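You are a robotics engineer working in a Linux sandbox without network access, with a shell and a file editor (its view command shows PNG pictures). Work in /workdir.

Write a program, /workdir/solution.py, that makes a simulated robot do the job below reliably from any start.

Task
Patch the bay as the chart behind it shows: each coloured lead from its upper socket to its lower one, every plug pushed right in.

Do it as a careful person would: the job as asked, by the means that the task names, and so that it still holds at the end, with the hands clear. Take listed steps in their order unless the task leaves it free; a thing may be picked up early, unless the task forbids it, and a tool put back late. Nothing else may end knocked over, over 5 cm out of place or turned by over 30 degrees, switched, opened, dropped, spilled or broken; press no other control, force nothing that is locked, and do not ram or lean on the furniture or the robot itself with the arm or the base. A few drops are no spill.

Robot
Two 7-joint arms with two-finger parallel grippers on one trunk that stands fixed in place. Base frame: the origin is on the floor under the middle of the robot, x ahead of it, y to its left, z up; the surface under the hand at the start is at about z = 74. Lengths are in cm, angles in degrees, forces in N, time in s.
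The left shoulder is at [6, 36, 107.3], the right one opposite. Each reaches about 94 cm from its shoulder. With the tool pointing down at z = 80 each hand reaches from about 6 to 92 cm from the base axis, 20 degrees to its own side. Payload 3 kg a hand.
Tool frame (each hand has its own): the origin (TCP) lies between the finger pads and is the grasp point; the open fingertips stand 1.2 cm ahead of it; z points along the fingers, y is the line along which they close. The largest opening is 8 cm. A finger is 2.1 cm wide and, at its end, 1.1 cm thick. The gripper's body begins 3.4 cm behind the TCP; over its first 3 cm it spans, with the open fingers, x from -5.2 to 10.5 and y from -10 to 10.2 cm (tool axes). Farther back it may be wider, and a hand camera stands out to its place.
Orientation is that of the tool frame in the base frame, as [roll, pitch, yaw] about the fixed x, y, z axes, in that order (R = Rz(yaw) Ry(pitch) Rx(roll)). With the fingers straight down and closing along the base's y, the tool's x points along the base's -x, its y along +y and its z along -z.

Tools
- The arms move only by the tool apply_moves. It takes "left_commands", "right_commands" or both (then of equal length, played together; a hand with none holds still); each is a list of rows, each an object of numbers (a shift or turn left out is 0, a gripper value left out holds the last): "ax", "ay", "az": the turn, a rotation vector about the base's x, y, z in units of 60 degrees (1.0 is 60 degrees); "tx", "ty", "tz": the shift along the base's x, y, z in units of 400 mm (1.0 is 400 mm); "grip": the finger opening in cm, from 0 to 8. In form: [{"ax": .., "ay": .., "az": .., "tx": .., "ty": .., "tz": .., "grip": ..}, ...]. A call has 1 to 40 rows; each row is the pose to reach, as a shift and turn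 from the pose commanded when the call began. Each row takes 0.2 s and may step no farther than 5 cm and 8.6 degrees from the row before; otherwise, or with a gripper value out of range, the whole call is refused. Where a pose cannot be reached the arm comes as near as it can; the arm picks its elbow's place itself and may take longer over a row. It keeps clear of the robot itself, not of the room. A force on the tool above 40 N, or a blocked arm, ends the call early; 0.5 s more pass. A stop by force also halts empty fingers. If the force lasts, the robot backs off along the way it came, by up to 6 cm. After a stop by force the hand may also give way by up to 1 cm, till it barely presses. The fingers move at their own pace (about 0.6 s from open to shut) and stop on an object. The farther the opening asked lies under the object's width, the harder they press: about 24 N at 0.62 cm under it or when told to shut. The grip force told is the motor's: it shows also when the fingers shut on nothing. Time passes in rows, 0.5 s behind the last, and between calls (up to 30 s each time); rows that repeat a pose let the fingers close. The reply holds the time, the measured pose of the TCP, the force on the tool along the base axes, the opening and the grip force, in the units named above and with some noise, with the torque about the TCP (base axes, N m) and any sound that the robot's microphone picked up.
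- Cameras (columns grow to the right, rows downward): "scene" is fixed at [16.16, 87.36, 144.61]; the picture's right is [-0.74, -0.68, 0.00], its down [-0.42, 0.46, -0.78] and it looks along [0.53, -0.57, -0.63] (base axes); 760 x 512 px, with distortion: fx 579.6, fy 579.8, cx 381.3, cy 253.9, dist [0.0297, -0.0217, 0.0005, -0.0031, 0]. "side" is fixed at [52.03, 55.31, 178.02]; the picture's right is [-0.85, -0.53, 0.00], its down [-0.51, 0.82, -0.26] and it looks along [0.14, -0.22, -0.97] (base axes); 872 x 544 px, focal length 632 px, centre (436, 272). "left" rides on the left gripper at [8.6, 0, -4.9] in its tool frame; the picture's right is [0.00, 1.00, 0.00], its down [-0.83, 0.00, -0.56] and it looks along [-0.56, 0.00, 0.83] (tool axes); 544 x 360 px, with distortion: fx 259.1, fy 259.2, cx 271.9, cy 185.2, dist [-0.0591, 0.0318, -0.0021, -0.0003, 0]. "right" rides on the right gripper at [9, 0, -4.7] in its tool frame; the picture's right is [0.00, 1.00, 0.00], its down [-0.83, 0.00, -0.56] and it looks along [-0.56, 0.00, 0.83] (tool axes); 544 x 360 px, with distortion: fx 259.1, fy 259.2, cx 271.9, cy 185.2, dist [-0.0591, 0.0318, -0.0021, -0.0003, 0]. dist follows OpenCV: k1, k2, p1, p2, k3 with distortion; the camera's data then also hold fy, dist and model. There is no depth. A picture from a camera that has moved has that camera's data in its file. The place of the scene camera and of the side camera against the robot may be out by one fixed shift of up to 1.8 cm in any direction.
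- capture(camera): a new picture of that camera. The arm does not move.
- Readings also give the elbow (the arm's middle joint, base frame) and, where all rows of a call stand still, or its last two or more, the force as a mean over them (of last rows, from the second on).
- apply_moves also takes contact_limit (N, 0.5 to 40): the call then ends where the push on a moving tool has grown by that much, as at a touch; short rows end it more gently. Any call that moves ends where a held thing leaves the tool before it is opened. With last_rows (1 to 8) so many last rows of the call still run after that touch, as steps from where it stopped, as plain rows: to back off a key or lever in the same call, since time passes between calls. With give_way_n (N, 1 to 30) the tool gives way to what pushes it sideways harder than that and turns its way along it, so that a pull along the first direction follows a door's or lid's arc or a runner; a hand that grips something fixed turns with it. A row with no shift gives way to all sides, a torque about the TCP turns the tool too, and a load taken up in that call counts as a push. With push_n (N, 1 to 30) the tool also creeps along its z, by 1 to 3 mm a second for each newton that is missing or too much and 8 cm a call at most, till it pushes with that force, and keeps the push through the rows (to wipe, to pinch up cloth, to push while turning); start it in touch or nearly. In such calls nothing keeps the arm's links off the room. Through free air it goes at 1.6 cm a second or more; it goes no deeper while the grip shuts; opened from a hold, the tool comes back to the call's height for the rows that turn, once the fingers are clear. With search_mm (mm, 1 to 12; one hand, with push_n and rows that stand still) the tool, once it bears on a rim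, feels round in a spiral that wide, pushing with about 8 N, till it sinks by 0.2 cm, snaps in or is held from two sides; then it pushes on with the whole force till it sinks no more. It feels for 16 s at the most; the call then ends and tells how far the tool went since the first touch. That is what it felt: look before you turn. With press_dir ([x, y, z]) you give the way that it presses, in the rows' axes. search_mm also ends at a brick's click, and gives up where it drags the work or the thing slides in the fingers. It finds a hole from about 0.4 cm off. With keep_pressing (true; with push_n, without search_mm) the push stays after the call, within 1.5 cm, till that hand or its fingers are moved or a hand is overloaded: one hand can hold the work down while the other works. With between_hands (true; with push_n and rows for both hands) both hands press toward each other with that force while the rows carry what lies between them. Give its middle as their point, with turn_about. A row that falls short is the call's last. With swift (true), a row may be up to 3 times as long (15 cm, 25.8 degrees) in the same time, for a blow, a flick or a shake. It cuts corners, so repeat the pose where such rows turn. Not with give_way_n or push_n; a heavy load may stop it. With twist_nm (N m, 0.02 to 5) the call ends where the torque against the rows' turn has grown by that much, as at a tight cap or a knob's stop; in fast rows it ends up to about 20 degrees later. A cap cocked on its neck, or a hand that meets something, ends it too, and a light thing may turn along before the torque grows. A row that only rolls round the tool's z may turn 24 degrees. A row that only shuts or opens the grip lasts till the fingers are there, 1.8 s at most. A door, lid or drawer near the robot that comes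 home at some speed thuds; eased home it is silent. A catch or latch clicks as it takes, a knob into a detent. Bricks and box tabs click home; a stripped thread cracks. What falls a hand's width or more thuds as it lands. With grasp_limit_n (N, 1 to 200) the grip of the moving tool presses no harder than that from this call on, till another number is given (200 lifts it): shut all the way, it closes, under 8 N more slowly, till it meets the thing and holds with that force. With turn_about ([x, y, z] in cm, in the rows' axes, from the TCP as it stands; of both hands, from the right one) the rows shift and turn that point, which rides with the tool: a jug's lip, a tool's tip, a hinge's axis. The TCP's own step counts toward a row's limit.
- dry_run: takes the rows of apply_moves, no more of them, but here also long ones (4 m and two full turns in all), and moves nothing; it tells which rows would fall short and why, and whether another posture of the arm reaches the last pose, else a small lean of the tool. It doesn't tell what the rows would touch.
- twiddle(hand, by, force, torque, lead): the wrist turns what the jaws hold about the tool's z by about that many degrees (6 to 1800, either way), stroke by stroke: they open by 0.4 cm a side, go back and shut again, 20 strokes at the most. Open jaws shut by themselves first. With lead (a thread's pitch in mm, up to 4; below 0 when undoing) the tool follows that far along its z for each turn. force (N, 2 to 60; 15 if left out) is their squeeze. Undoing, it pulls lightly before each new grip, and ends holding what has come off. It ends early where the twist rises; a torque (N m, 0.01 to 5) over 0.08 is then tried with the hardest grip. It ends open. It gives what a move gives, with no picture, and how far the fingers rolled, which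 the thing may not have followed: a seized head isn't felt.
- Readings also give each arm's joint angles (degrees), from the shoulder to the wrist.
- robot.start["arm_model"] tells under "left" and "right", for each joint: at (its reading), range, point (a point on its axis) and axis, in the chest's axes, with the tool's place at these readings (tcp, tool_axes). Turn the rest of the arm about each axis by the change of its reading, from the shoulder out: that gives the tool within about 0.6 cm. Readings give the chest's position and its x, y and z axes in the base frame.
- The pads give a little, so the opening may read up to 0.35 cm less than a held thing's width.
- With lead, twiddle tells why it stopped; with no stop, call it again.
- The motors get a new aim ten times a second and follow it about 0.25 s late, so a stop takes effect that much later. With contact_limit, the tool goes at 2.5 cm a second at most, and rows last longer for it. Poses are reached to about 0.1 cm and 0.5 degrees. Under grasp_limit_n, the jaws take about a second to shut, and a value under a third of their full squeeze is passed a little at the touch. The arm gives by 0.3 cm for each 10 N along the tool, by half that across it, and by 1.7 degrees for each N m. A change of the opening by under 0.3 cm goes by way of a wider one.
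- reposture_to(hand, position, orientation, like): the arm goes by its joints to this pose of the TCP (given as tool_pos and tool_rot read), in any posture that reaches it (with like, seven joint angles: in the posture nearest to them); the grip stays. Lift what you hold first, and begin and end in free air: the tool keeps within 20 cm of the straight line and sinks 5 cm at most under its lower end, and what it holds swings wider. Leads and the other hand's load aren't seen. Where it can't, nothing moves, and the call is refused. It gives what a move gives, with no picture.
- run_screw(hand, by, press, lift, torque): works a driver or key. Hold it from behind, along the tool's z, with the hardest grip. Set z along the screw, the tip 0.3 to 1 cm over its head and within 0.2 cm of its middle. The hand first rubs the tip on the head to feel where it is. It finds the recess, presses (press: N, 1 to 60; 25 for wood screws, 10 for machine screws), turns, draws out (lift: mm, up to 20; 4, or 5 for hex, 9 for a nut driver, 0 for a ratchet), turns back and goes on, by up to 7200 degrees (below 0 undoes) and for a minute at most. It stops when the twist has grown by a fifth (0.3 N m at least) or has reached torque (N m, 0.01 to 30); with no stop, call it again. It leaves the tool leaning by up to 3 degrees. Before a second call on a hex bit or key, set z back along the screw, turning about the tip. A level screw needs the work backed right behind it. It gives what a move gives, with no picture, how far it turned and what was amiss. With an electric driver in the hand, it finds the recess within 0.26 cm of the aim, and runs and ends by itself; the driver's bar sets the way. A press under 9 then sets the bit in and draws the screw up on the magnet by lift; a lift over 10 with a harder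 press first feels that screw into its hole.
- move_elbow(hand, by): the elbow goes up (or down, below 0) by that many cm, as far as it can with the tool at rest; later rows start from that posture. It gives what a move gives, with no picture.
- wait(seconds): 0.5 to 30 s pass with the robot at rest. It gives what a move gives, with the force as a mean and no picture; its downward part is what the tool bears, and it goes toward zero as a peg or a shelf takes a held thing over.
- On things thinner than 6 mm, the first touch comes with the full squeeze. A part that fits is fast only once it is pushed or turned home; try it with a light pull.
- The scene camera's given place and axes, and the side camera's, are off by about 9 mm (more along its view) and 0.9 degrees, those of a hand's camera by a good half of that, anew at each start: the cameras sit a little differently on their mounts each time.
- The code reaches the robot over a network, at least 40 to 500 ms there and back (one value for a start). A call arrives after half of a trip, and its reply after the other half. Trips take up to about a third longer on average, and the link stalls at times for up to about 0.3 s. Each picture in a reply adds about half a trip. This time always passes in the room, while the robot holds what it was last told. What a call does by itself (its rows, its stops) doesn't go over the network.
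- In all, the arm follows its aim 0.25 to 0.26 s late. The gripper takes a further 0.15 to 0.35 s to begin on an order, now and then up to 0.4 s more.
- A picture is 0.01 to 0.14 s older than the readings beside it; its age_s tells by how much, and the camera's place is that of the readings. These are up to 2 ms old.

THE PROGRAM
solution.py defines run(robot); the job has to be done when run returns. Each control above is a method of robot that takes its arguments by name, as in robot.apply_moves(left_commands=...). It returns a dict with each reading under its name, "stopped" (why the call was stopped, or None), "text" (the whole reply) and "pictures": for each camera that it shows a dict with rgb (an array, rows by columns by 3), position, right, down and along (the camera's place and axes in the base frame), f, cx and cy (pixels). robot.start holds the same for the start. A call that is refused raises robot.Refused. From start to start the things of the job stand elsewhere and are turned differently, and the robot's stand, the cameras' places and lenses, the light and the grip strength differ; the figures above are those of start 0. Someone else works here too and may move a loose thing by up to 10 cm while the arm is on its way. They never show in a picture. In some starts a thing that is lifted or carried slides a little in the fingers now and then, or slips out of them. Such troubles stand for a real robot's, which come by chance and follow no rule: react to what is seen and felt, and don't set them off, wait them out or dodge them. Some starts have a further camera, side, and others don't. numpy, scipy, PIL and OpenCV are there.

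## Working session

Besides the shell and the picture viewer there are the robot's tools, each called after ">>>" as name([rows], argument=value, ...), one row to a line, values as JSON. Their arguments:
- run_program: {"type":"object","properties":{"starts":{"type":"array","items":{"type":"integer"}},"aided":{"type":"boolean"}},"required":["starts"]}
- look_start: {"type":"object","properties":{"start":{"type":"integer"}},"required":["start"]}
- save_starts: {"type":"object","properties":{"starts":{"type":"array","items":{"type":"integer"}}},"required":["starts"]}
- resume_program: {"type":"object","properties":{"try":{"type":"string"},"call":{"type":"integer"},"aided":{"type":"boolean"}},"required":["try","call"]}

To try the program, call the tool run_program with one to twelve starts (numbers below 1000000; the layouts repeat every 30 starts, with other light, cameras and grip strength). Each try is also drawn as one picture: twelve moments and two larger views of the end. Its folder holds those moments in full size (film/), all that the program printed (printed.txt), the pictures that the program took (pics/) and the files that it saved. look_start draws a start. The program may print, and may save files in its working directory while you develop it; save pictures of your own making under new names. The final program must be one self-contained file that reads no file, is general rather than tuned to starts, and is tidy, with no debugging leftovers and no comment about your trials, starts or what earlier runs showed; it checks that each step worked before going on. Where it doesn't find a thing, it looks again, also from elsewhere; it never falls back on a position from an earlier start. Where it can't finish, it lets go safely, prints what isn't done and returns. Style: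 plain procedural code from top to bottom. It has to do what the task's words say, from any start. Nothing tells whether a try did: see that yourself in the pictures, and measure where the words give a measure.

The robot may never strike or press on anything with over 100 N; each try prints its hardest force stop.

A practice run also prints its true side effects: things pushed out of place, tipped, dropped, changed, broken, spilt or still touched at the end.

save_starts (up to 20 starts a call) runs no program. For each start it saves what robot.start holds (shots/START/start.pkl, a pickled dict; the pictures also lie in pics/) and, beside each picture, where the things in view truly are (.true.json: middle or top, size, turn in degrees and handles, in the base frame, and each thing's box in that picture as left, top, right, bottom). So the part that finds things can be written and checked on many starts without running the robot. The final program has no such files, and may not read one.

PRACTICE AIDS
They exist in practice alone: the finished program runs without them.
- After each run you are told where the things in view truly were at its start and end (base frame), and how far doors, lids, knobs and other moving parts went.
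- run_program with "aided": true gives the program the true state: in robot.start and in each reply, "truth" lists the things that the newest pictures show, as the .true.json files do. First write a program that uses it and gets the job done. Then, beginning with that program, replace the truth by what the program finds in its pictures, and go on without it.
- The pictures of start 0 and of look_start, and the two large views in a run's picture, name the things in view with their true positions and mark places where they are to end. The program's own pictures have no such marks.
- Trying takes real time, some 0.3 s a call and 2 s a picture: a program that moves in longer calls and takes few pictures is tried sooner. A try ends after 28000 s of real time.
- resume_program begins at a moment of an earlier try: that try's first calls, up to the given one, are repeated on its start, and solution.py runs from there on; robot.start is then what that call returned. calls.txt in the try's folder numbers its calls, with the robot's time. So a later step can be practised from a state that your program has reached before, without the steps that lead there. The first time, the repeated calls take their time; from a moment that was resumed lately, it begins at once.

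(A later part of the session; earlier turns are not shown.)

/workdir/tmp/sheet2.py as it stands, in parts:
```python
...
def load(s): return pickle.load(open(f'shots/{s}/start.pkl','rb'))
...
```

View /workdir/tmp/side0.png

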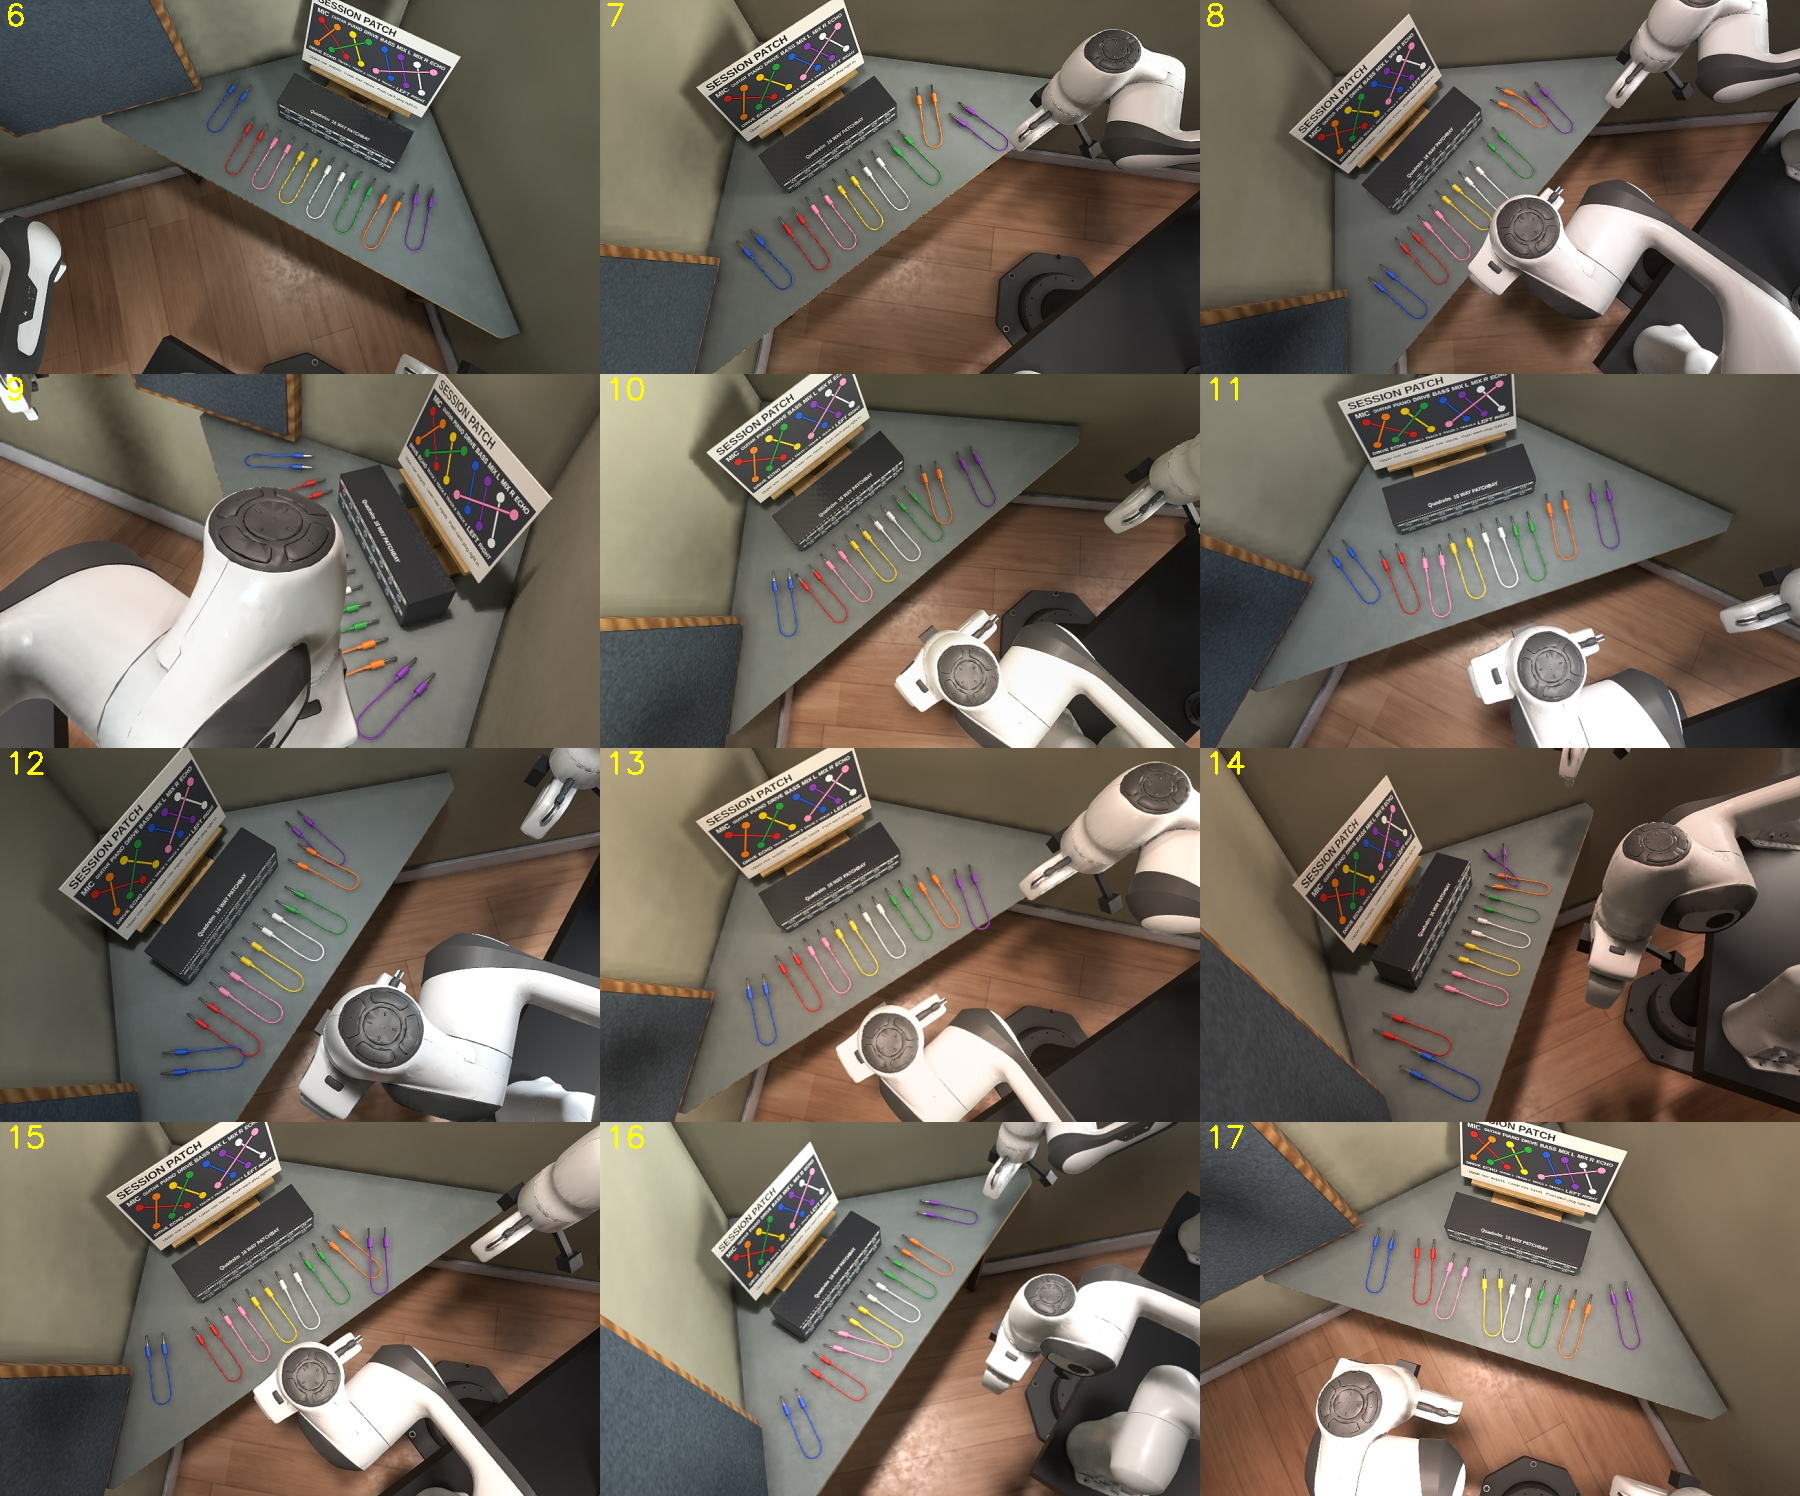

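View /workdir/tmp/side1.png

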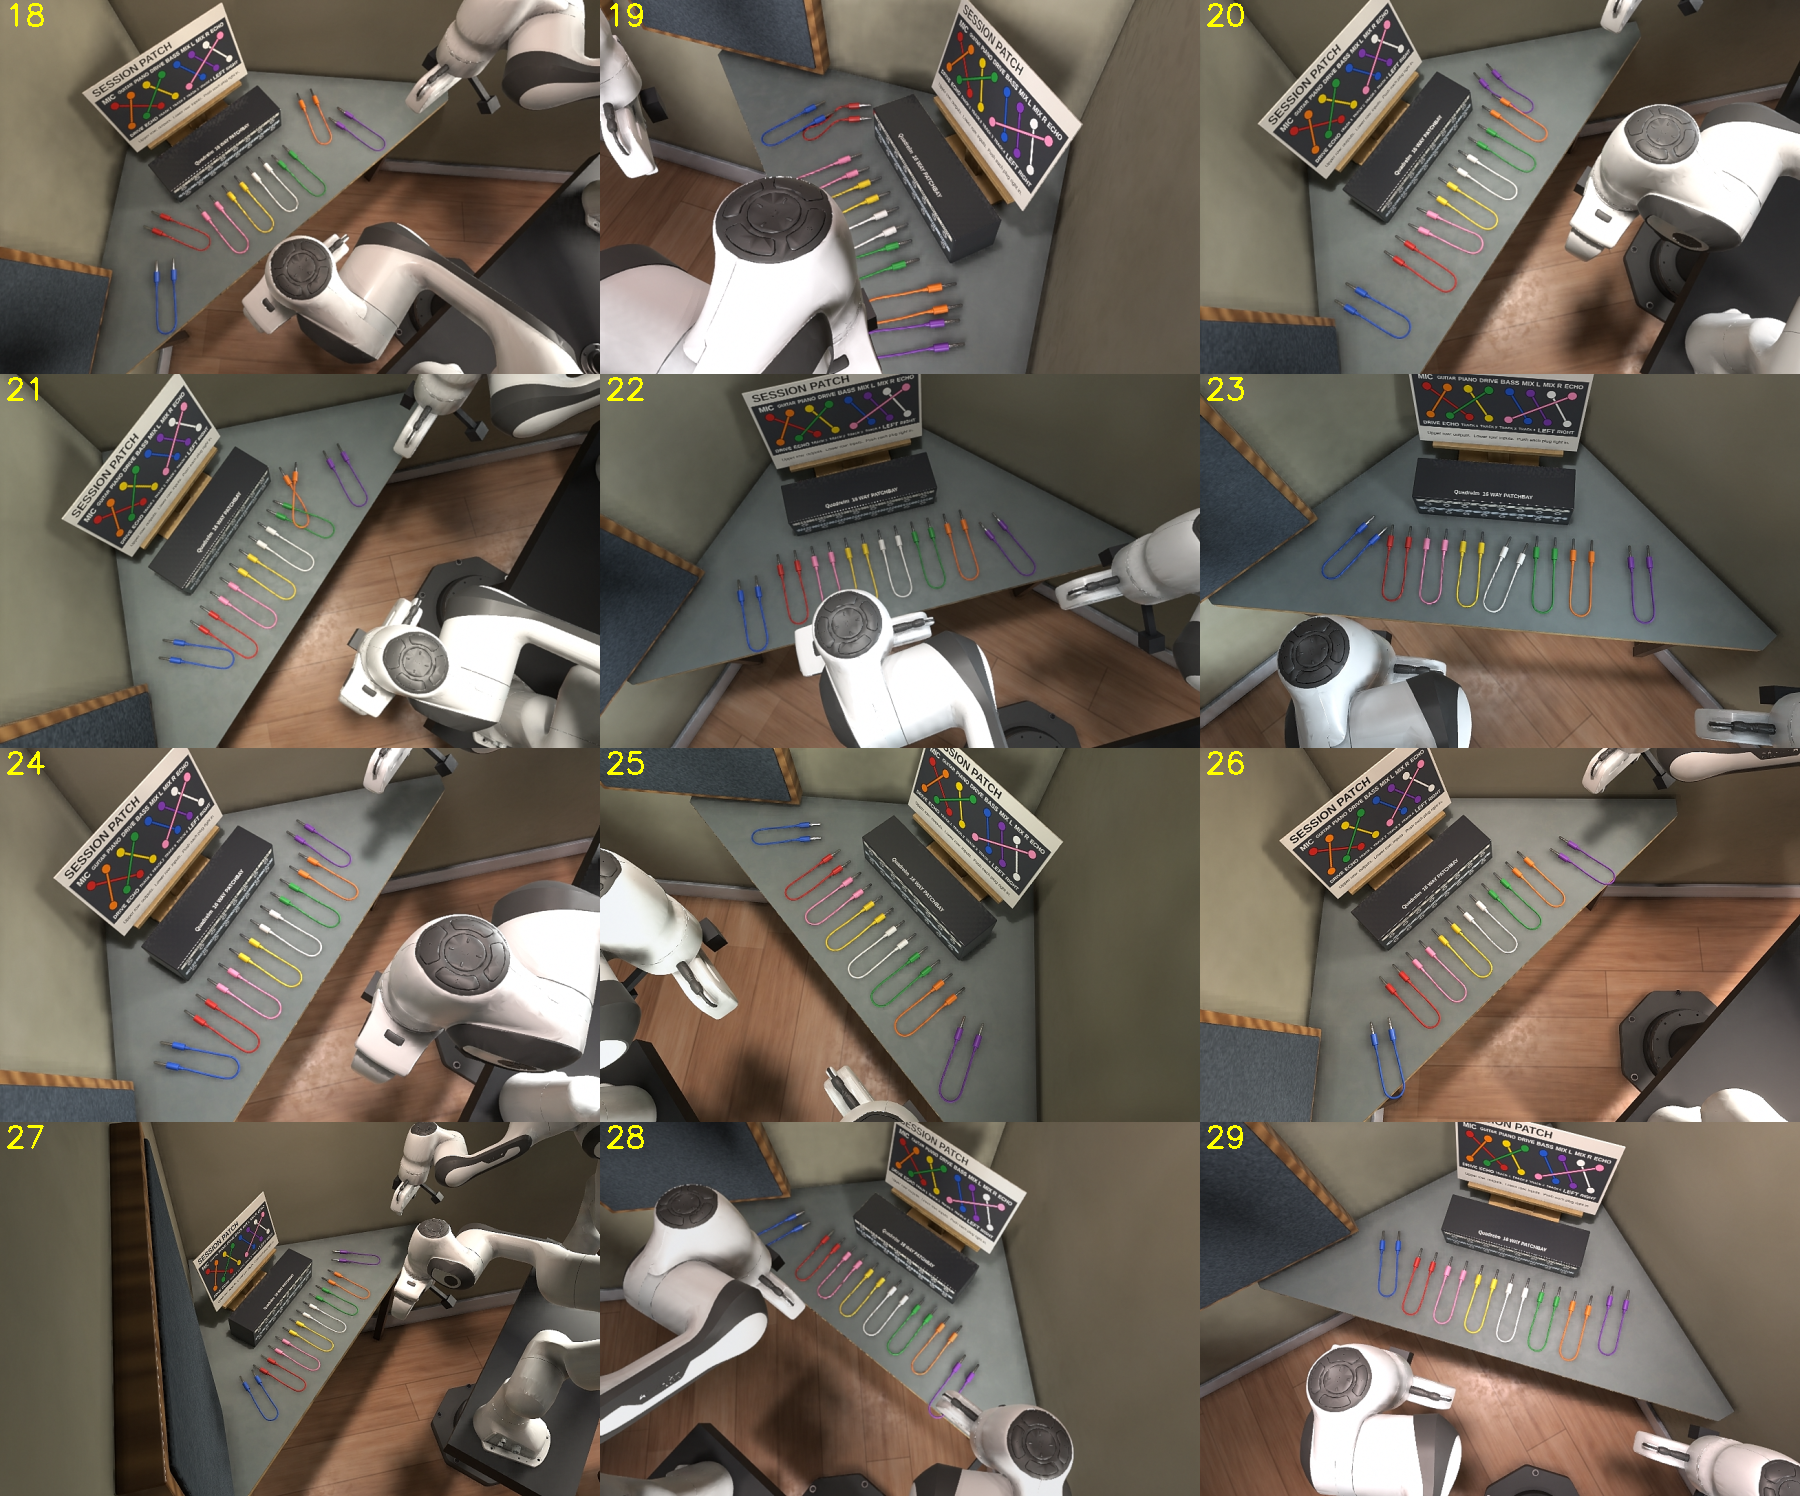

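```bash
cd /workdir; cat > tmp/lib0.py <<'E'
import numpy as np, pickle, time
from scipy.spatial.transform import Rotation as Rot
np.set_printoptions(precision=2,suppress=True,linewidth=160)
S={}
def pose(r,hand='left'):
    return np.array(r[hand+'_tool_pos'],float),Rot.from_euler('xyz',r[hand+'_tool_rot'],degrees=True).as_matrix()
def ori(tilt,yaw=0,flip=True):
    a=np.radians(tilt)
    z=np.array([np.sin(a),0,-np.cos(a)]); x=np.array([np.cos(a),0,np.sin(a)])
    if not flip: x=-x
    return Rot.from_euler('z',yaw,degrees=True).as_matrix()@np.column_stack([x,np.cross(z,x),z])
def rows_to(p0,R0,p,R,grip=None,step=4.0,turn=8.0,hold=0):
    d=np.array(p,float)-p0; w=Rot.from_matrix(R@R0.T).as_rotvec(degrees=True)
    n=max(1,int(np.ceil(max(np.linalg.norm(d)/step,np.linalg.norm(w)/turn))))
    rows=[]
    for i in list(range(1,n+1))+[n]*hold:
        t=d*i/n/40; a=w*i/n/60
        row=dict(tx=t[0],ty=t[1],tz=t[2],ax=a[0],ay=a[1],az=a[2])
        row={k:float(v) for k,v in row.items()}
        if grip is not None: row['grip']=float(grip)
        rows.append(row)
    return rows
def go(robot,p,R=None,grip=None,hand='left',step=4.0,turn=8.0,hold=0,**kw):
    p0,R0=pose(S['r'],hand)
    if R is None: R=R0
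    t=time.time()
    r=robot.apply_moves(**{hand+'_commands':rows_to(p0,R0,p,R,grip,step,turn,hold)},**kw)
    S['r']=r
    print('go',np.array(p),'->',r[hand+'_tool_pos'],r[hand+'_tool_rot'],'F',r[hand+'_wrist_force'],'M',r[hand+'_moment'],'op',r[hand+'_opening'],r[hand+'_grip_force'],'stop',r['stopped'],list(r.get('pictures',{})),'%.1fs'%(time.time()-t))
    return r
def shot(robot,name,cam='left'):
    r=robot.capture(camera=cam)
    pic=r['pictures'][cam]
    d={k:pic[k] for k in pic}
    d['tool']=pose(S['r'])
    d['opening']=S['r']['left_opening']
    pickle.dump(d,open(name+'.pkl','wb'))
    return r
E
cat tmp/lib0.py > solution.py; cat >> solution.py <<'E'
def run(robot):
    S['r']=robot.start
    p,R=pose(S['r'],'right')
    r=go(robot,[40,-30,110],R,hand='right')
    print(r['text']); print([k for k in r])
    r=go(robot,[62,36,100],ori(20,0,False))
    r=shot(robot,'a0'); print(r['text'])
    go(robot,[72,36,90],ori(35,0,False)); shot(robot,'a1')
    go(robot,[76,36,100],ori(50,0,False)); shot(robot,'a2')
    go(robot,[62,36,100],ori(0,0,False))
    print(robot.dry_run(left_commands=rows_to(*pose(S['r']),[62,36,100],ori(0,90,False)))['text'])
    try:
        r=robot.reposture_to(hand='left',position=[66,36,95],orientation=Rot.from_matrix(ori(45)).as_euler('xyz',degrees=True).tolist())
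        print(r['text']); S['r']=r
    except robot.Refused as e: print('refused',e)
    shot(robot,'a3')
    go(robot,[74,36,85],ori(65)); shot(robot,'a4'); print(S['r']['text'])
    shot(robot,'a5','scene'); shot(robot,'a6','side')
E
```

```text
(no output)
```

>>> run_program(starts=[0], aided=true)

```text
start 0: the program ran to its end; ended at 17 s after 15 calls; force stops 0; side effects: none; picture: runs/003_start0/film.png
truly, at the start (base frame, cm): red patch lead middle [72.9, 61.9, 74.3]; red plug middle [82.2, 64.5, 74.7], turned -87.0 degrees; red plug middle [82.4, 60.2, 74.7], turned -87.0 degrees; orange patch lead middle [68.1, 13.4, 74.3]; orange plug middle [77.3, 16.2, 74.7], turned -86.0 degrees; orange plug middle [77.6, 11.9, 74.7], turned -86.0 degrees; yellow patch lead middle [67.0, 39.7, 74.3]; yellow plug middle [76.5, 41.8, 74.7], turned -90.0 degrees; yellow plug middle [76.5, 37.5, 74.7], turned -90.0 degrees; green patch lead middle [67.0, 22.4, 74.3]; green plug middle [76.5, 24.6, 74.7], turned -90.0 degrees; green plug middle [76.5, 20.3, 74.7], turned -90.0 degrees; blue patch lead middle [63.3, 71.4, 74.3]; blue plug middle [72.9, 71.2, 74.7], turned -104.0 degrees; blue plug middle [71.9, 67.1, 74.7], turned -104.0 degrees; purple patch lead middle [66.2, 0.5, 74.3]
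truly, at the end (base frame, cm): red patch lead middle [72.9, 61.9, 74.3]; red plug middle [82.2, 64.5, 74.7], turned -87.0 degrees; red plug middle [82.4, 60.2, 74.7], turned -87.0 degrees; orange patch lead middle [68.1, 13.4, 74.3]; orange plug middle [77.3, 16.2, 74.7], turned -86.0 degrees; orange plug middle [77.6, 11.9, 74.7], turned -86.0 degrees; yellow patch lead middle [67.0, 39.7, 74.3]; yellow plug middle [76.5, 41.8, 74.7], turned -90.0 degrees; yellow plug middle [76.5, 37.5, 74.7], turned -90.0 degrees; green patch lead middle [67.0, 22.4, 74.3]; green plug middle [76.5, 24.6, 74.7], turned -90.0 degrees; green plug middle [76.5, 20.3, 74.7], turned -90.0 degrees; blue patch lead middle [63.3, 71.4, 74.3]; blue plug middle [72.9, 71.2, 74.7], turned -104.0 degrees; blue plug middle [71.9, 67.1, 74.7], turned -104.0 degrees; purple patch lead middle [66.2, 0.5, 74.3]
ht_opening', 'right_grip_force', 'right_joint angles', 'right_elbow', "right joints allow a turn about the tool's z of", 'chest position', 'chest axes', 'truth', 'pictures']
go [ 62  36 100] -> [61.86, 36.03, 100.02] [179.8, 19.7, -179.9] F [-0.7, -0.4, -0.6] M [-0.01, -0.02, 0.0] op 7.98 0.1 stop None [] 1.6s
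taken
go [72 36 90] -> [72.26, 36.21, 89.96] [-180.0, 35.1, 179.7] F [-0.4, 0.7, 0.3] M [0.0, 0.02, 0.01] op 7.98 0.0 stop None [] 1.6s
go [ 76  36 100] -> [75.86, 36.01, 100.19] [-179.6, 50.1, -179.5] F [0.1, 0.1, -0.2] M [-0.02, -0.09, -0.02] op 7.98 0.0 stop None [] 0.9s
go [ 62  36 100] -> [61.99, 35.73, 99.93] [-180.0, 0.4, -179.9] F [-0.8, 0.7, 0.6] M [-0.01, 0.02, 0.03] op 7.98 0.1 stop None [] 1.6s
every row is in reach
clock: 14.2
left_tool_pos: [65.99, 35.99, 94.94]
left_tool_rot: [179.8, -44.9, 0.1]
left_wrist_force: [0.5, 0.3, 0.6]
left_moment: [-0.01, 0.01, -0.02]
left_opening: 7.98
left_grip_force: 0.0
left_joint angles: [-70.9, 34.4, 66.1, 126.9, -118.6, 17.8, -88.8]
left_elbow: [19.73, 53.06, 131.38]
right_tool_pos: [40.06, -29.87, 110.07]
right_tool_rot: [-180.0, 0.0, -180.0]
right_wrist_force: [-0.8, -0.8, -0.7]
right_moment: [-0.03, 0.0, 0.01]
right_opening: 8.0
right_grip_force: 0.1
right_joint angles: [16.7, -38.2, -5.7, 149.6, -3.8, 68.5, 13.6]
right_elbow: [-6.33, -40.7, 137.24]
chest position: [-0.01, -0.01, 107.3]
chest axes: [[1.0, 0.0001, -0.0001], [-0.0001, 1.0, 0.0001], [0.0001, -0.0001, 1.0]]
go [74 36 85] -> [73.39, 36.12, 86.01] [-179.6, -63.2, -0.2] F [-0.3, -0.8, -0.4] M [0.01, -0.01, 0.03] op 7.98 0.1 stop None [] 1.2s
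clock: 16.2
left_tool_pos: [73.39, 36.12, 86.01]
left_tool_rot: [-179.6, -63.2, -0.2]
left_wrist_force: [-0.3, -0.8, -0.4]
left_moment: [0.01, -0.01, 0.03]
left_opening: 7.98
left_grip_force: 0.1
left_joint angles: [-72.1, 82.6, 71.2, 116.7, -163.6, 40.6, -90.1]
left_elbow: [23.52, 63.64, 108.79]
left hand out of reach, approached as far as the arm can: row 4 (row 4: joint 5 at its end (1 is at the shoulder); short by 1.1 cm and 2.0 degrees)
right_tool_pos: [40.07, -29.85, 110.07]
right_tool_rot: [-180.0, 0.0, -180.0]
right_wrist_force: [0.3, -0.3, -0.4]
right_moment: [0.0, 0.0, 0.01]
right_opening: 8.0
right_grip_force: 0.1
right_joint angles: [16.7, -38.1, -5.7, 149.6, -3.8, 68.5, 13.6]
right_elbow: [-6.33, -40.7, 137.24]
left joints allow a turn about the tool's z of: [120.0, -220.0]
chest position: [-0.01, -0.01, 107.3]
chest axes: [[1.0, 0.0001, 0.0], [-0.0001, 1.0, 0.0001], [0.0, -0.0001, 1.0]]
```

```bash
cd /workdir; ls -R runs/003_start0 | head -60; cat runs/003_start0/calls.txt | cut -c1-200; head -30 runs/003_start0/printed.txt | cut -c1-300; python3 -c "
import pickle,cv2,numpy as np
ims=[pickle.load(open(f'runs/003_start0/a{i}.pkl','rb'))['rgb'][:,:,::-1] for i in (0,1,2,3,4)]
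s=cv2.resize(pickle.load(open(f'runs/003_start0/a5.pkl','rb'))['rgb'][:,:,::-1],(544,360))
ims.append(s)
cv2.imwrite('tmp/v.png',np.vstack([np.hstack(ims[:3]),np.hstack(ims[3:])]))
"
```

```text
runs/003_start0:
a0.pkl
a1.pkl
a2.pkl
a3.pkl
a4.pkl
a5.pkl
a6.pkl
calls.txt
film
film.png
pics
printed.txt
solution.py

runs/003_start0/film:
00_0s.png
01_0s.png
02_5s.png
03_5s.png
04_11s.png
05_11s.png
06_16s.png
07_16s.png
08_17s.png
09_17s.png
10_17s.png
11_17s.png

runs/003_start0/pics:
000_left.json
000_left.png
000_right.json
000_right.png
000_scene.json
000_scene.png
000_side.json
000_side.png
003_left.json
003_left.png
006_left.json
006_left.png
008_left.json
008_left.png
013_left.json
013_left.png
016_left.json
016_left.png
017_scene.json
017_scene.png
018_side.json
018_side.png
1 3.0 s apply_moves
2 5.0 s apply_moves
3 5.1 s capture
4 6.6 s apply_moves
5 6.7 s capture
6 8.0 s apply_moves
7 8.2 s capture
8 10.4 s apply_moves
9 10.6 s dry_run
10 14.2 s reposture_to
11 14.3 s capture
12 16.2 s apply_moves
13 16.4 s capture
14 16.6 s capture
15 16.8 s capture
go [ 40 -30 110] -> [40.04, -29.87, 110.08] [179.9, 0.1, -180.0] F [-0.1, 0.0, -0.4] M [-0.02, -0.02, 0.0] op 8.0 0.2 stop None [] 2.5s
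clock: 3.0
left_tool_pos: [44.62, 45.56, 109.67]
left_tool_rot: [-180.0, 0.0, 180.0]
left_wrist_force: [-0.3, -0.4, -0.2]
left_moment: [0.0, 0.01, 0.02]
left_opening: 7.98
left_grip_force: 0.1
left_joint angles: [-10.1, -27.6, -3.5, 142.6, -1.8, 65.0, -12.4]
left_elbow: [-0.98, 34.94, 138.98]
right_tool_pos: [40.04, -29.87, 110.08]
right_tool_rot: [179.9, 0.1, -180.0]
right_wrist_force: [-0.1, 0.0, -0.4]
right_moment: [-0.02, -0.02, 0.0]
right_opening: 8.0
right_grip_force: 0.2
right_joint angles: [16.8, -38.2, -5.7, 149.6, -3.7, 68.4, 13.6]
right_elbow: [-6.56, -40.27, 137.01]
right joints allow a turn about the tool's z of: [170.0, -280.0]
chest position: [-0.02, -0.01, 107.3]
chest axes: [[1.0, -0.0002, 0.0001], [0.0002, 1.0, 0.0001], [-0.0001, -0.0001, 1.0]]
['stopped', 'text', 'clock', 'left_tool_pos', 'left_tool_rot', 'left_wrist_force', 'left_moment', 'left_opening', 'left_grip_force', 'left_joint angles', 'left_elbow', 'right_tool_pos', 'right_tool_rot', 'right_wrist_force', 'right_moment', 'right_opening', 'right_grip_force', 'right_joint angles', 
go [ 62  36 100] -> [61.86, 36.03, 100.02] [179.8, 19.7, -179.9] F [-0.7, -0.4, -0.6] M [-0.01, -0.02, 0.0] op 7.98 0.1 stop None [] 1.6s
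taken
go [72 36 90] -> [72.26, 36.21, 89.96] [-180.0, 35.1, 179.7] F [-0.4, 0.7, 0.3] M [0.0, 0.02, 0.01] op 7.98 0.0 stop None [] 1.6s
go [ 76  36 100] -> [75.86, 36.01, 100.19] [-179.6, 50.1, -179.5] F [0.1, 0.1, -0.2] M [-0.02, -0.09, -0.02] op 7.98 0.0 stop None [] 0.9s
go [ 62  36 100] -> [61.99, 35.73, 99.93] [-180.0, 0.4, -179.9] F [-0.8, 0.7, 0.6] M [-0.01, 0.02, 0.03] op 7.98 0.1 stop None [] 1.6s
every row is in reach
clock: 14.2
left_tool_pos: [65.99, 35.99, 94.94]
```

View /workdir/tmp/v.png

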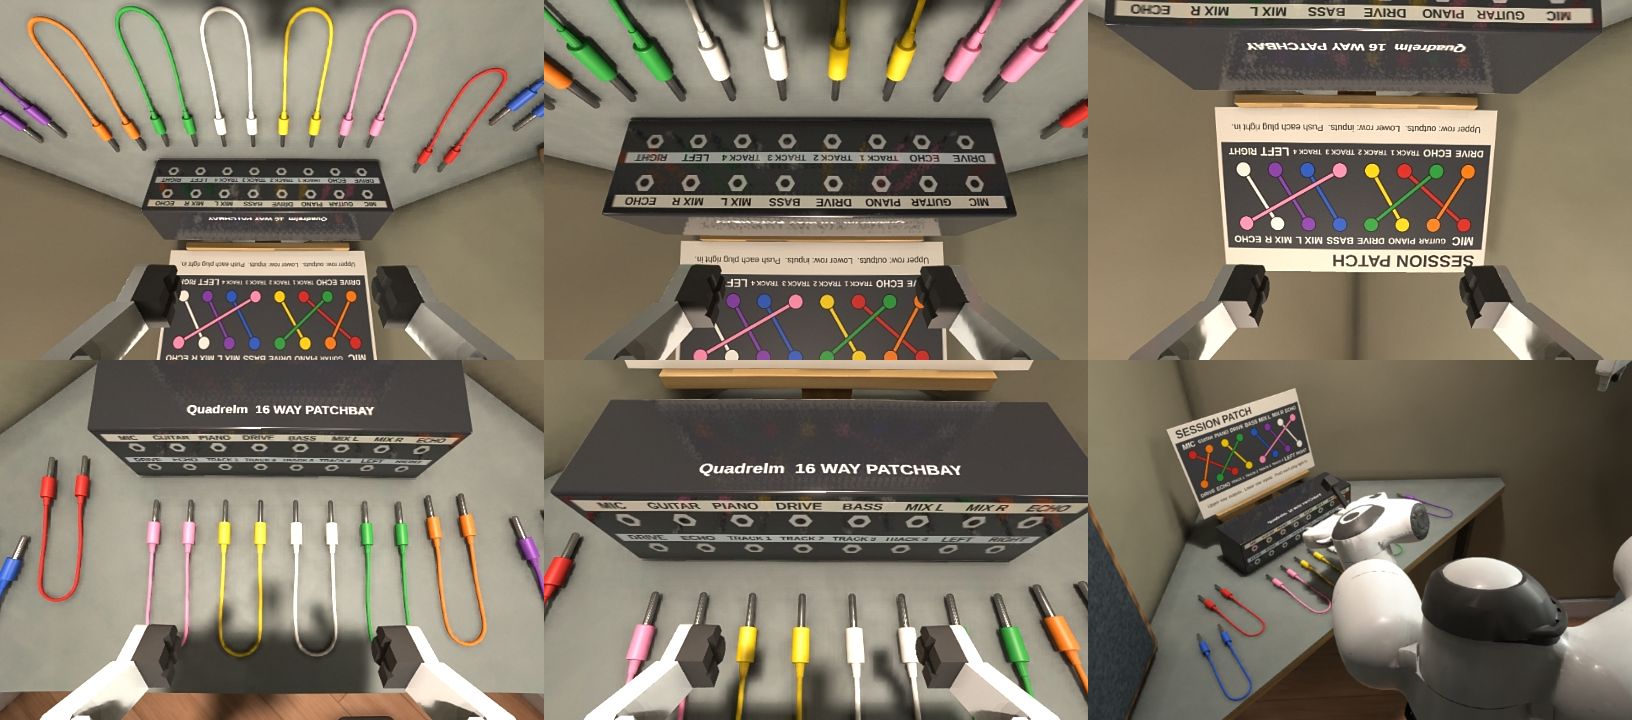

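```bash
cd /workdir; python3 -c "
import pickle,cv2,numpy as np
a=pickle.load(open(f'runs/003_start0/a1.pkl','rb'))['rgb'][:,:,::-1]
b=pickle.load(open(f'runs/003_start0/a4.pkl','rb'))['rgb'][:,:,::-1]
cv2.imwrite('tmp/v.png',np.vstack([cv2.resize(a[0:240],None,fx=3,fy=3,interpolation=cv2.INTER_CUBIC),cv2.resize(b[120:360],None,fx=3,fy=3,interpolation=cv2.INTER_CUBIC)]))
"
```

```text
(no output)
```

View /workdir/tmp/v.png

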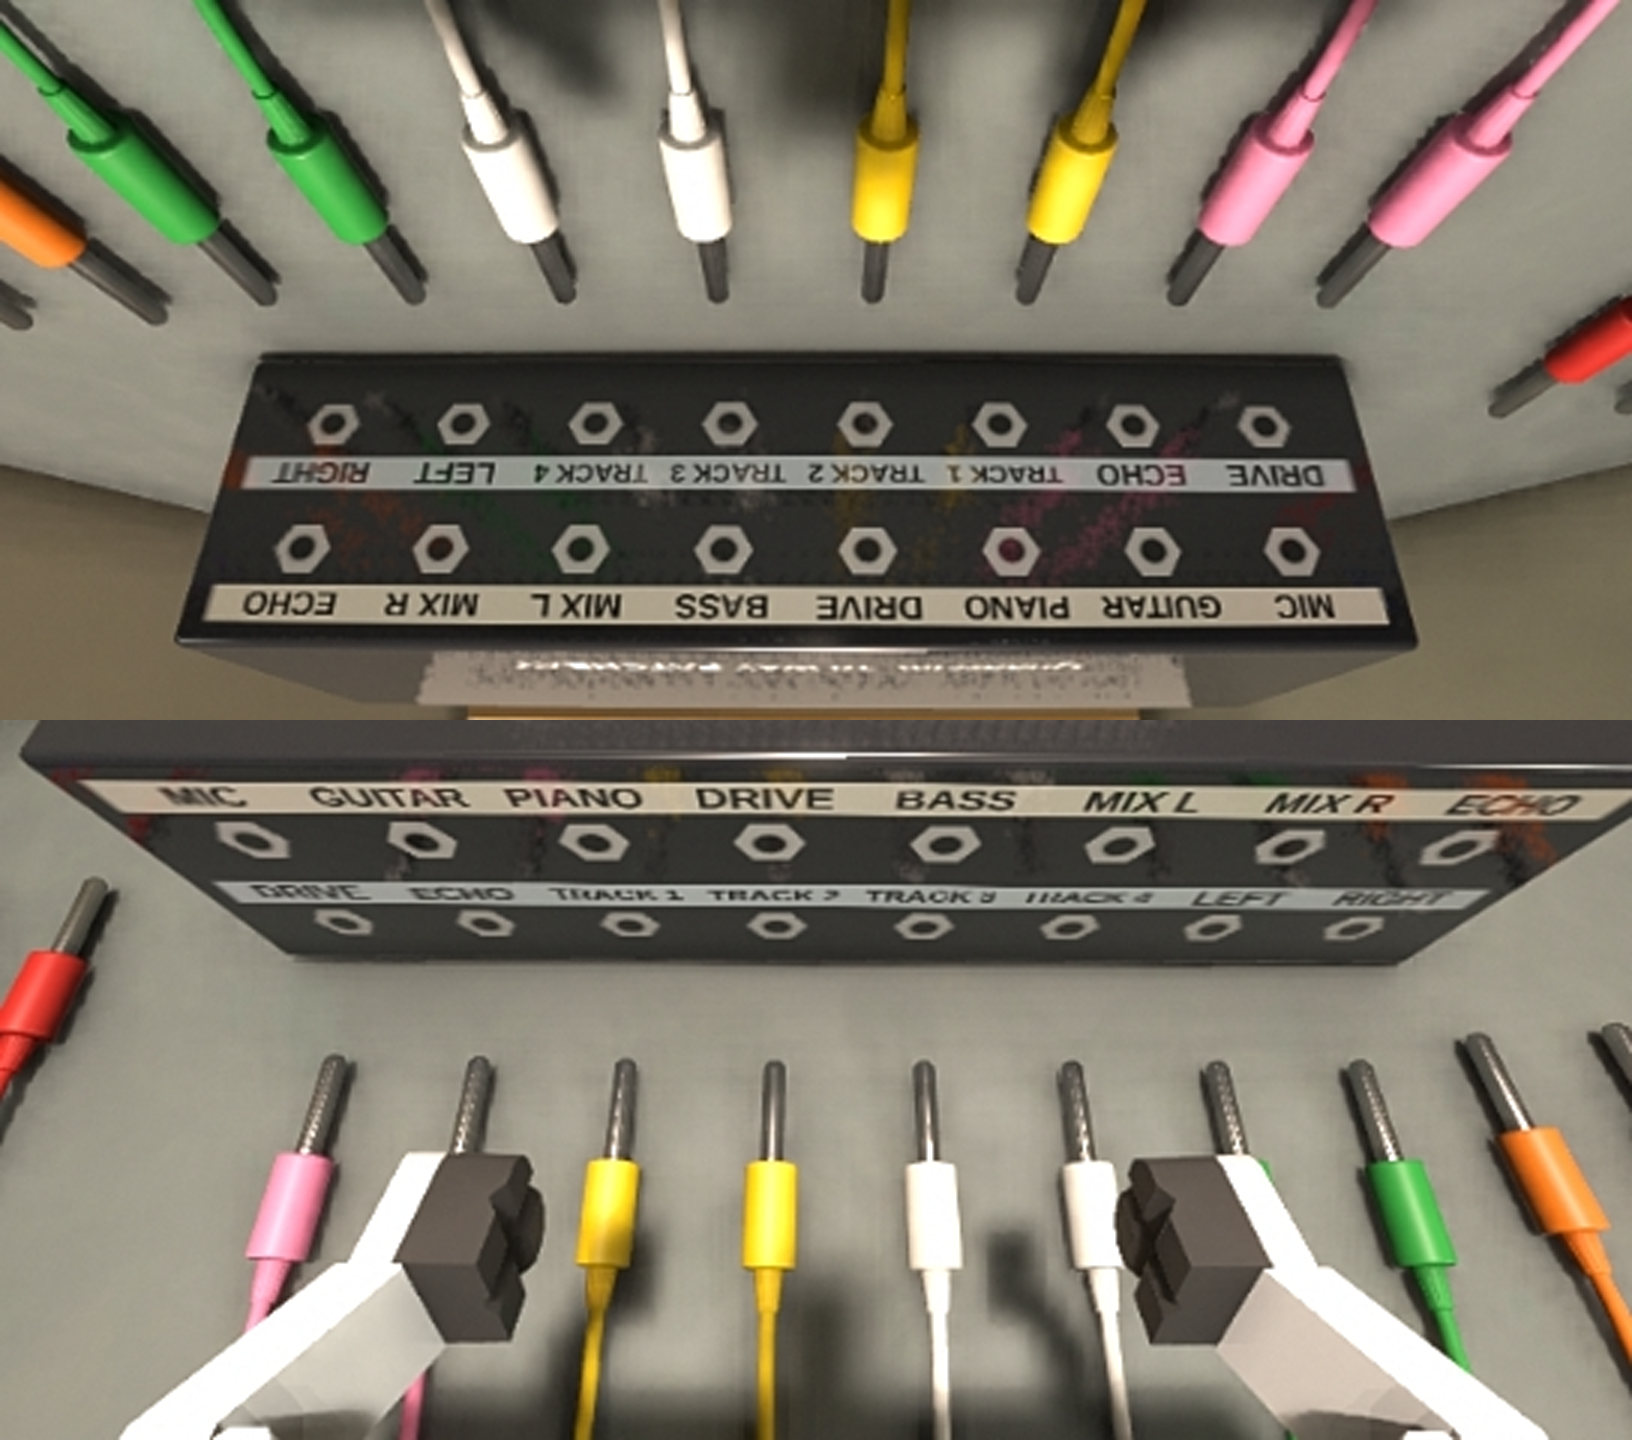

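```bash
cd /workdir; cat > tmp/geo.py <<'E'
import pickle,cv2,numpy as np
from scipy.spatial.transform import Rotation as Rot
np.set_printoptions(precision=2,suppress=True,linewidth=160)
def K(p): return np.array([[p['f'],0,p['cx']],[0,p.get('fy',p['f']),p['cy']],[0,0,1.]])
def ray(p,uv):
    n=cv2.undistortPoints(np.array(uv,float).reshape(-1,1,2),K(p),np.array(p.get('dist',np.zeros(5)))).reshape(-1,2)
    d=n[:,:1]*p['right']+n[:,1:]*p['down']+p['along']
    return d/np.linalg.norm(d,axis=1,keepdims=True)
def tri(obs):
    A=np.zeros((3,3));b=np.zeros(3)
    for p,uv in obs:
        d=ray(p,uv)[0];M=np.eye(3)-np.outer(d,d);A+=M;b+=M@p['position']
    return np.linalg.solve(A,b)
def onz(p,uv,z):
    d=ray(p,uv); return p['position']+d*((z-p['position'][2])/d[:,2:3])
def L(f): return pickle.load(open(f,'rb'))
E
cat > tmp/t1.py <<'E'
import sys; sys.path.insert(0,'tmp')
from geo import *
a=L('runs/003_start0/a1.pkl'); b=L('runs/003_start0/a4.pkl')
A=lambda x,y:((x-1)/3,(y-1)/3); B=lambda x,y:((x-1)/3,(y-721)/3+120)
for n,pa,pb in [('U1',(1291,551),(251,840)),('U4',(867,550),(769,844)),('U8',(302,548),(1455,848)),('L1',(1263,426),(343,922)),('L4',(865,424),(776,925)),('L8',(333,424),(1353,928)),('topL',(1417,645),(22,755)),('botL',(1338,357),(292,957)),('botR',(260,355),(1398,963))]:
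    print(n,tri([(a,A(*pa)),(b,B(*pb))]))
for q in [(774,1062),(772,1160),(770,1268),(768,1312),(745,1215),(796,1215),(763,1110),(785,1110)]: print(onz(b,B(*q),74.7))
s=L('shots/0/start.pkl')['pictures']
print('table',onz(s['scene'],[(580,178),(522,167),(152,215),(58,505),(215,510)],74))
print('side',onz(s['side'],[(330,82),(638,22),(175,270),(195,455),(228,545),(372,490)],74))
print('chart', tri([(s['scene'],(290,41)),(s['side'],(281,-5))]),tri([(s['scene'],(110,98)),(s['side'],(98,195))]),tri([(s['scene'],(163,226)),(s['side'],(195,263))]),tri([(s['scene'],(316,152)),(s['side'],(329,97))]))
print('panel corner',tri([(s['scene'],(96,408)),(s['side'],(224,461))]))
print('bay back',tri([(s['scene'],(178,242)),(s['side'],(222,275))]),tri([(s['scene'],(331,160)),(s['side'],(352,101))]))
E
python3 tmp/t1.py
```

```text
U1 [83.4  49.96 80.83]
U4 [83.28 37.45 80.83]
U8 [83.23 20.97 80.79]
L1 [83.43 49.99 76.64]
L4 [83.39 37.5  76.63]
L8 [83.33 20.88 76.57]
topL [83.64 53.15 83.61]
botL [83.6  53.19 73.97]
botR [83.53 17.66 73.82]
[[80.02 37.37 74.7 ]]
[[77.28 37.34 74.7 ]]
[[74.59 37.31 74.7 ]]
[[73.57 37.33 74.7 ]]
[[75.87 38.   74.7 ]]
[[75.87 36.68 74.7 ]]
[[78.64 37.63 74.7 ]]
[[78.64 37.02 74.7 ]]
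table [[ 60.63 -28.94  74.  ]
 [ 73.2  -24.17  74.  ]
 [119.83  45.9   74.  ]
 [ 71.32  87.08  74.  ]
 [ 56.28  74.32  74.  ]]
side [[102.52  11.46  74.  ]
 [ 60.12 -30.13  74.  ]
 [104.53  55.15  74.  ]
 [ 83.1   77.45  74.  ]
 [ 70.74  85.3   74.  ]
 [ 56.48  67.01  74.  ]]
chart [ 98.78  20.03 108.81] [101.43  53.37 107.78] [96.75 53.23 86.47] [94.78 20.15 87.96]
panel corner [78.64 76.37 76.5 ]
bay back [93.11 52.76 84.71] [92.06 18.4  86.52]
```

```bash
cd /workdir; cat > tmp/kin.py <<'E'
import sys; sys.path.insert(0,'tmp')
from geo import *
from lib0 import ori
from scipy.optimize import least_squares
M=L('shots/0/start.pkl')['arm_model']['left']
def fk(q,M=M):
    R=np.eye(3);t=np.zeros(3);pts=[]
    for a,p,d in zip(M['axis'],M['point'],np.array(q)-M['at']):
        pts.append(R@p+t+[0,0,107.3])
        r=Rot.from_rotvec(np.array(a)*d,degrees=True).as_matrix()
        t=t+R@(p-r@p);R=R@r
    return R@M['tcp']+t+[0,0,107.3],R@np.array(M['tool_axes']).T,np.array(pts)
def ik(p,R,q0,w=0.01):
    lo,hi=np.array(M['range']).T
    def f(q):
        a,b,_=fk(q); return np.r_[a-p,Rot.from_matrix(b@R.T).as_rotvec(degrees=True),w*(q-q0)*[0,0,1,0,1,0,0]]
    s=least_squares(f,np.clip(q0,lo+1,hi-1),bounds=(lo,hi))
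    return s.x,np.abs(s.fun[:6]).max()
if __name__=='__main__':
    print(fk([-70.9, 34.4, 66.1, 126.9, -118.6, 17.8, -88.8])[:2])
    for tilt in (30,45):
      for p,yaw in [((81,36,77),0),((81,21,77),0),((81,50,77),0),((80,0,75.6),0),((80,0,75.6),30),((80,0,75.6),-35),((80,70,75.6),0),((80,70,75.6),35),((80,70,75.6),-35),((66,36,75.6),0),((66,36,75.6),60),((66,36,75.6),-60)]:
        q,e=ik(np.array(p),ori(tilt,yaw),np.array([0,20,0,110,0,20,-180.]))
        print(tilt,p,yaw,q.round(0),round(e,2),fk(q)[2][5].round(0))
E
python3 tmp/kin.py
```

```text
(array([66.  , 35.98, 94.96]), array([[ 0.71, -0.  ,  0.71],
       [-0.  , -1.  , -0.  ],
       [ 0.71,  0.  , -0.71]]))
30 (81, 36, 77) 0 [  -0.   54.    0.   96.    0.    1. -180.] 0.0 [63. 36. 91.]
30 (81, 21, 77) 0 [  20.   56.  -10.   91.   -2.    4. -162.] 0.0 [63. 24. 91.]
30 (81, 50, 77) 0 [ -19.   56.    9.   92.    2.    4. -197.] 0.0 [63. 47. 91.]
30 (80, 0, 75.6) 0 [  37.   69.  -15.   67.   -7.   19. -139.] 0.0 [64.  6. 90.]
30 (80, 0, 75.6) 30 [  39.   75.  -19.   52.  -14.   42. -104.] 0.0 [65.  1. 92.]
30 (80, 0, 75.6) -35 [  21.   67.    6.   70.    2.   13. -195.] 0.0 [64.  8. 89.]
30 (80, 70, 75.6) 0 [ -42.   69.   23.   71.  -10.   17. -209.] 0.01 [63. 66. 90.]
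30 (80, 70, 75.6) 35 [ -19.   66.   -7.   73.   -3.   12. -163.] 0.0 [64. 62. 89.]
30 (80, 70, 75.6) -35 [ -75.   99.   79.   80.  -85.   52. -209.] 5.96 [60. 68. 92.]
30 (66, 36, 75.6) 0 [  -0.   42.    0.  128.   -0.  -20. -180.] 0.0 [48. 36. 89.]
30 (66, 36, 75.6) 60 [ 43.  49. -38. 121.  -7.  10. -96.] 0.0 [53. 31. 93.]
30 (66, 36, 75.6) -60 [ -76.   89.   67.  114.  -84.   42. -209.] 0.14 [54. 48. 90.]
45 (81, 36, 77) 0 [  -0.   58.    0.   99.   -0.  -21. -180.] 0.0 [60. 36. 85.]
45 (81, 21, 77) 0 [  28.   61.  -18.   94.    7.  -17. -163.] 0.0 [60. 24. 86.]
45 (81, 50, 77) 0 [ -26.   61.   16.   95.   -7.  -17. -196.] 0.0 [60. 48. 86.]
45 (80, 0, 75.6) 0 [  50.   74.  -34.   74.   -5.    2. -126.] 0.0 [62.  7. 87.]
45 (80, 0, 75.6) 30 [ 49.  77. -32.  58. -21.  35. -89.] 0.0 [63.  0. 90.]
45 (80, 0, 75.6) -35 [  15.   71.   15.   75.   -2.   -8. -199.] 0.0 [62.  9. 84.]
45 (80, 70, 75.6) 0 [ -53.   76.   36.   76.  -24.    0. -209.] 0.01 [60. 66. 85.]
45 (80, 70, 75.6) 35 [ -12.   70.  -17.   78.    2.   -9. -159.] 0.0 [61. 61. 84.]
45 (80, 70, 75.6) -35 [ -80.   99.   75.   87.  -81.   35. -209.] 8.0 [57. 67. 89.]
45 (66, 36, 75.6) 0 [   0.   46.   -0.  125.   -0.  -33. -180.] 3.2 [48. 36. 87.]
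45 (66, 36, 75.6) 60 [ 61.  63. -52. 122.  -2.   8. -87.] 0.0 [51. 28. 91.]
45 (66, 36, 75.6) -60 [ -82.   99.   67.  118.  -90.   33. -209.] 2.93 [50. 47. 86.]
```

```bash
cd /workdir; cat tmp/lib0.py > solution.py; cat >> solution.py <<'E'
def run(robot):
    S['r']=robot.start
    p,R=pose(S['r'],'right')
    r=go(robot,[40,-30,110],R,hand='right')
    go(robot,[72,36,90],ori(0,0,False),grip=1.4)
    for tilt,z in [(0,77.2),(0,78.5),(0,79.5),(0,81.0),(10,77.2),(15,77.2),(20,77.5)]:
        go(robot,[76,36,z],ori(tilt,0,False),step=3)
        go(robot,[83,36,z],ori(tilt,0,False),step=0.4,contact_limit=3)
        if tilt==15: shot(robot,'s0','scene'); shot(robot,'s1')
    go(robot,[76,36,82],ori(15,0,False),step=3,grip=3.2)
    go(robot,[75.6,37.5,79],ori(15,0,False),step=3); shot(robot,'b0')
    go(robot,[75.6,37.5,74.5],ori(15,0,False),step=0.3,contact_limit=3)
    p,R=pose(S['r'])
    go(robot,p+[0,0,0.2],ori(15,0,False))
    go(robot,p+[0,0,0.2],ori(15,0,False),grip=0,hold=3); shot(robot,'b1')
    go(robot,p+[0,0,2.2],ori(15,0,False),step=1); shot(robot,'b2'); shot(robot,'b3','scene')
    print([t for t in S['r']['truth'] if 'yellow' in t['name']])
E
```

```text
(no output)
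```

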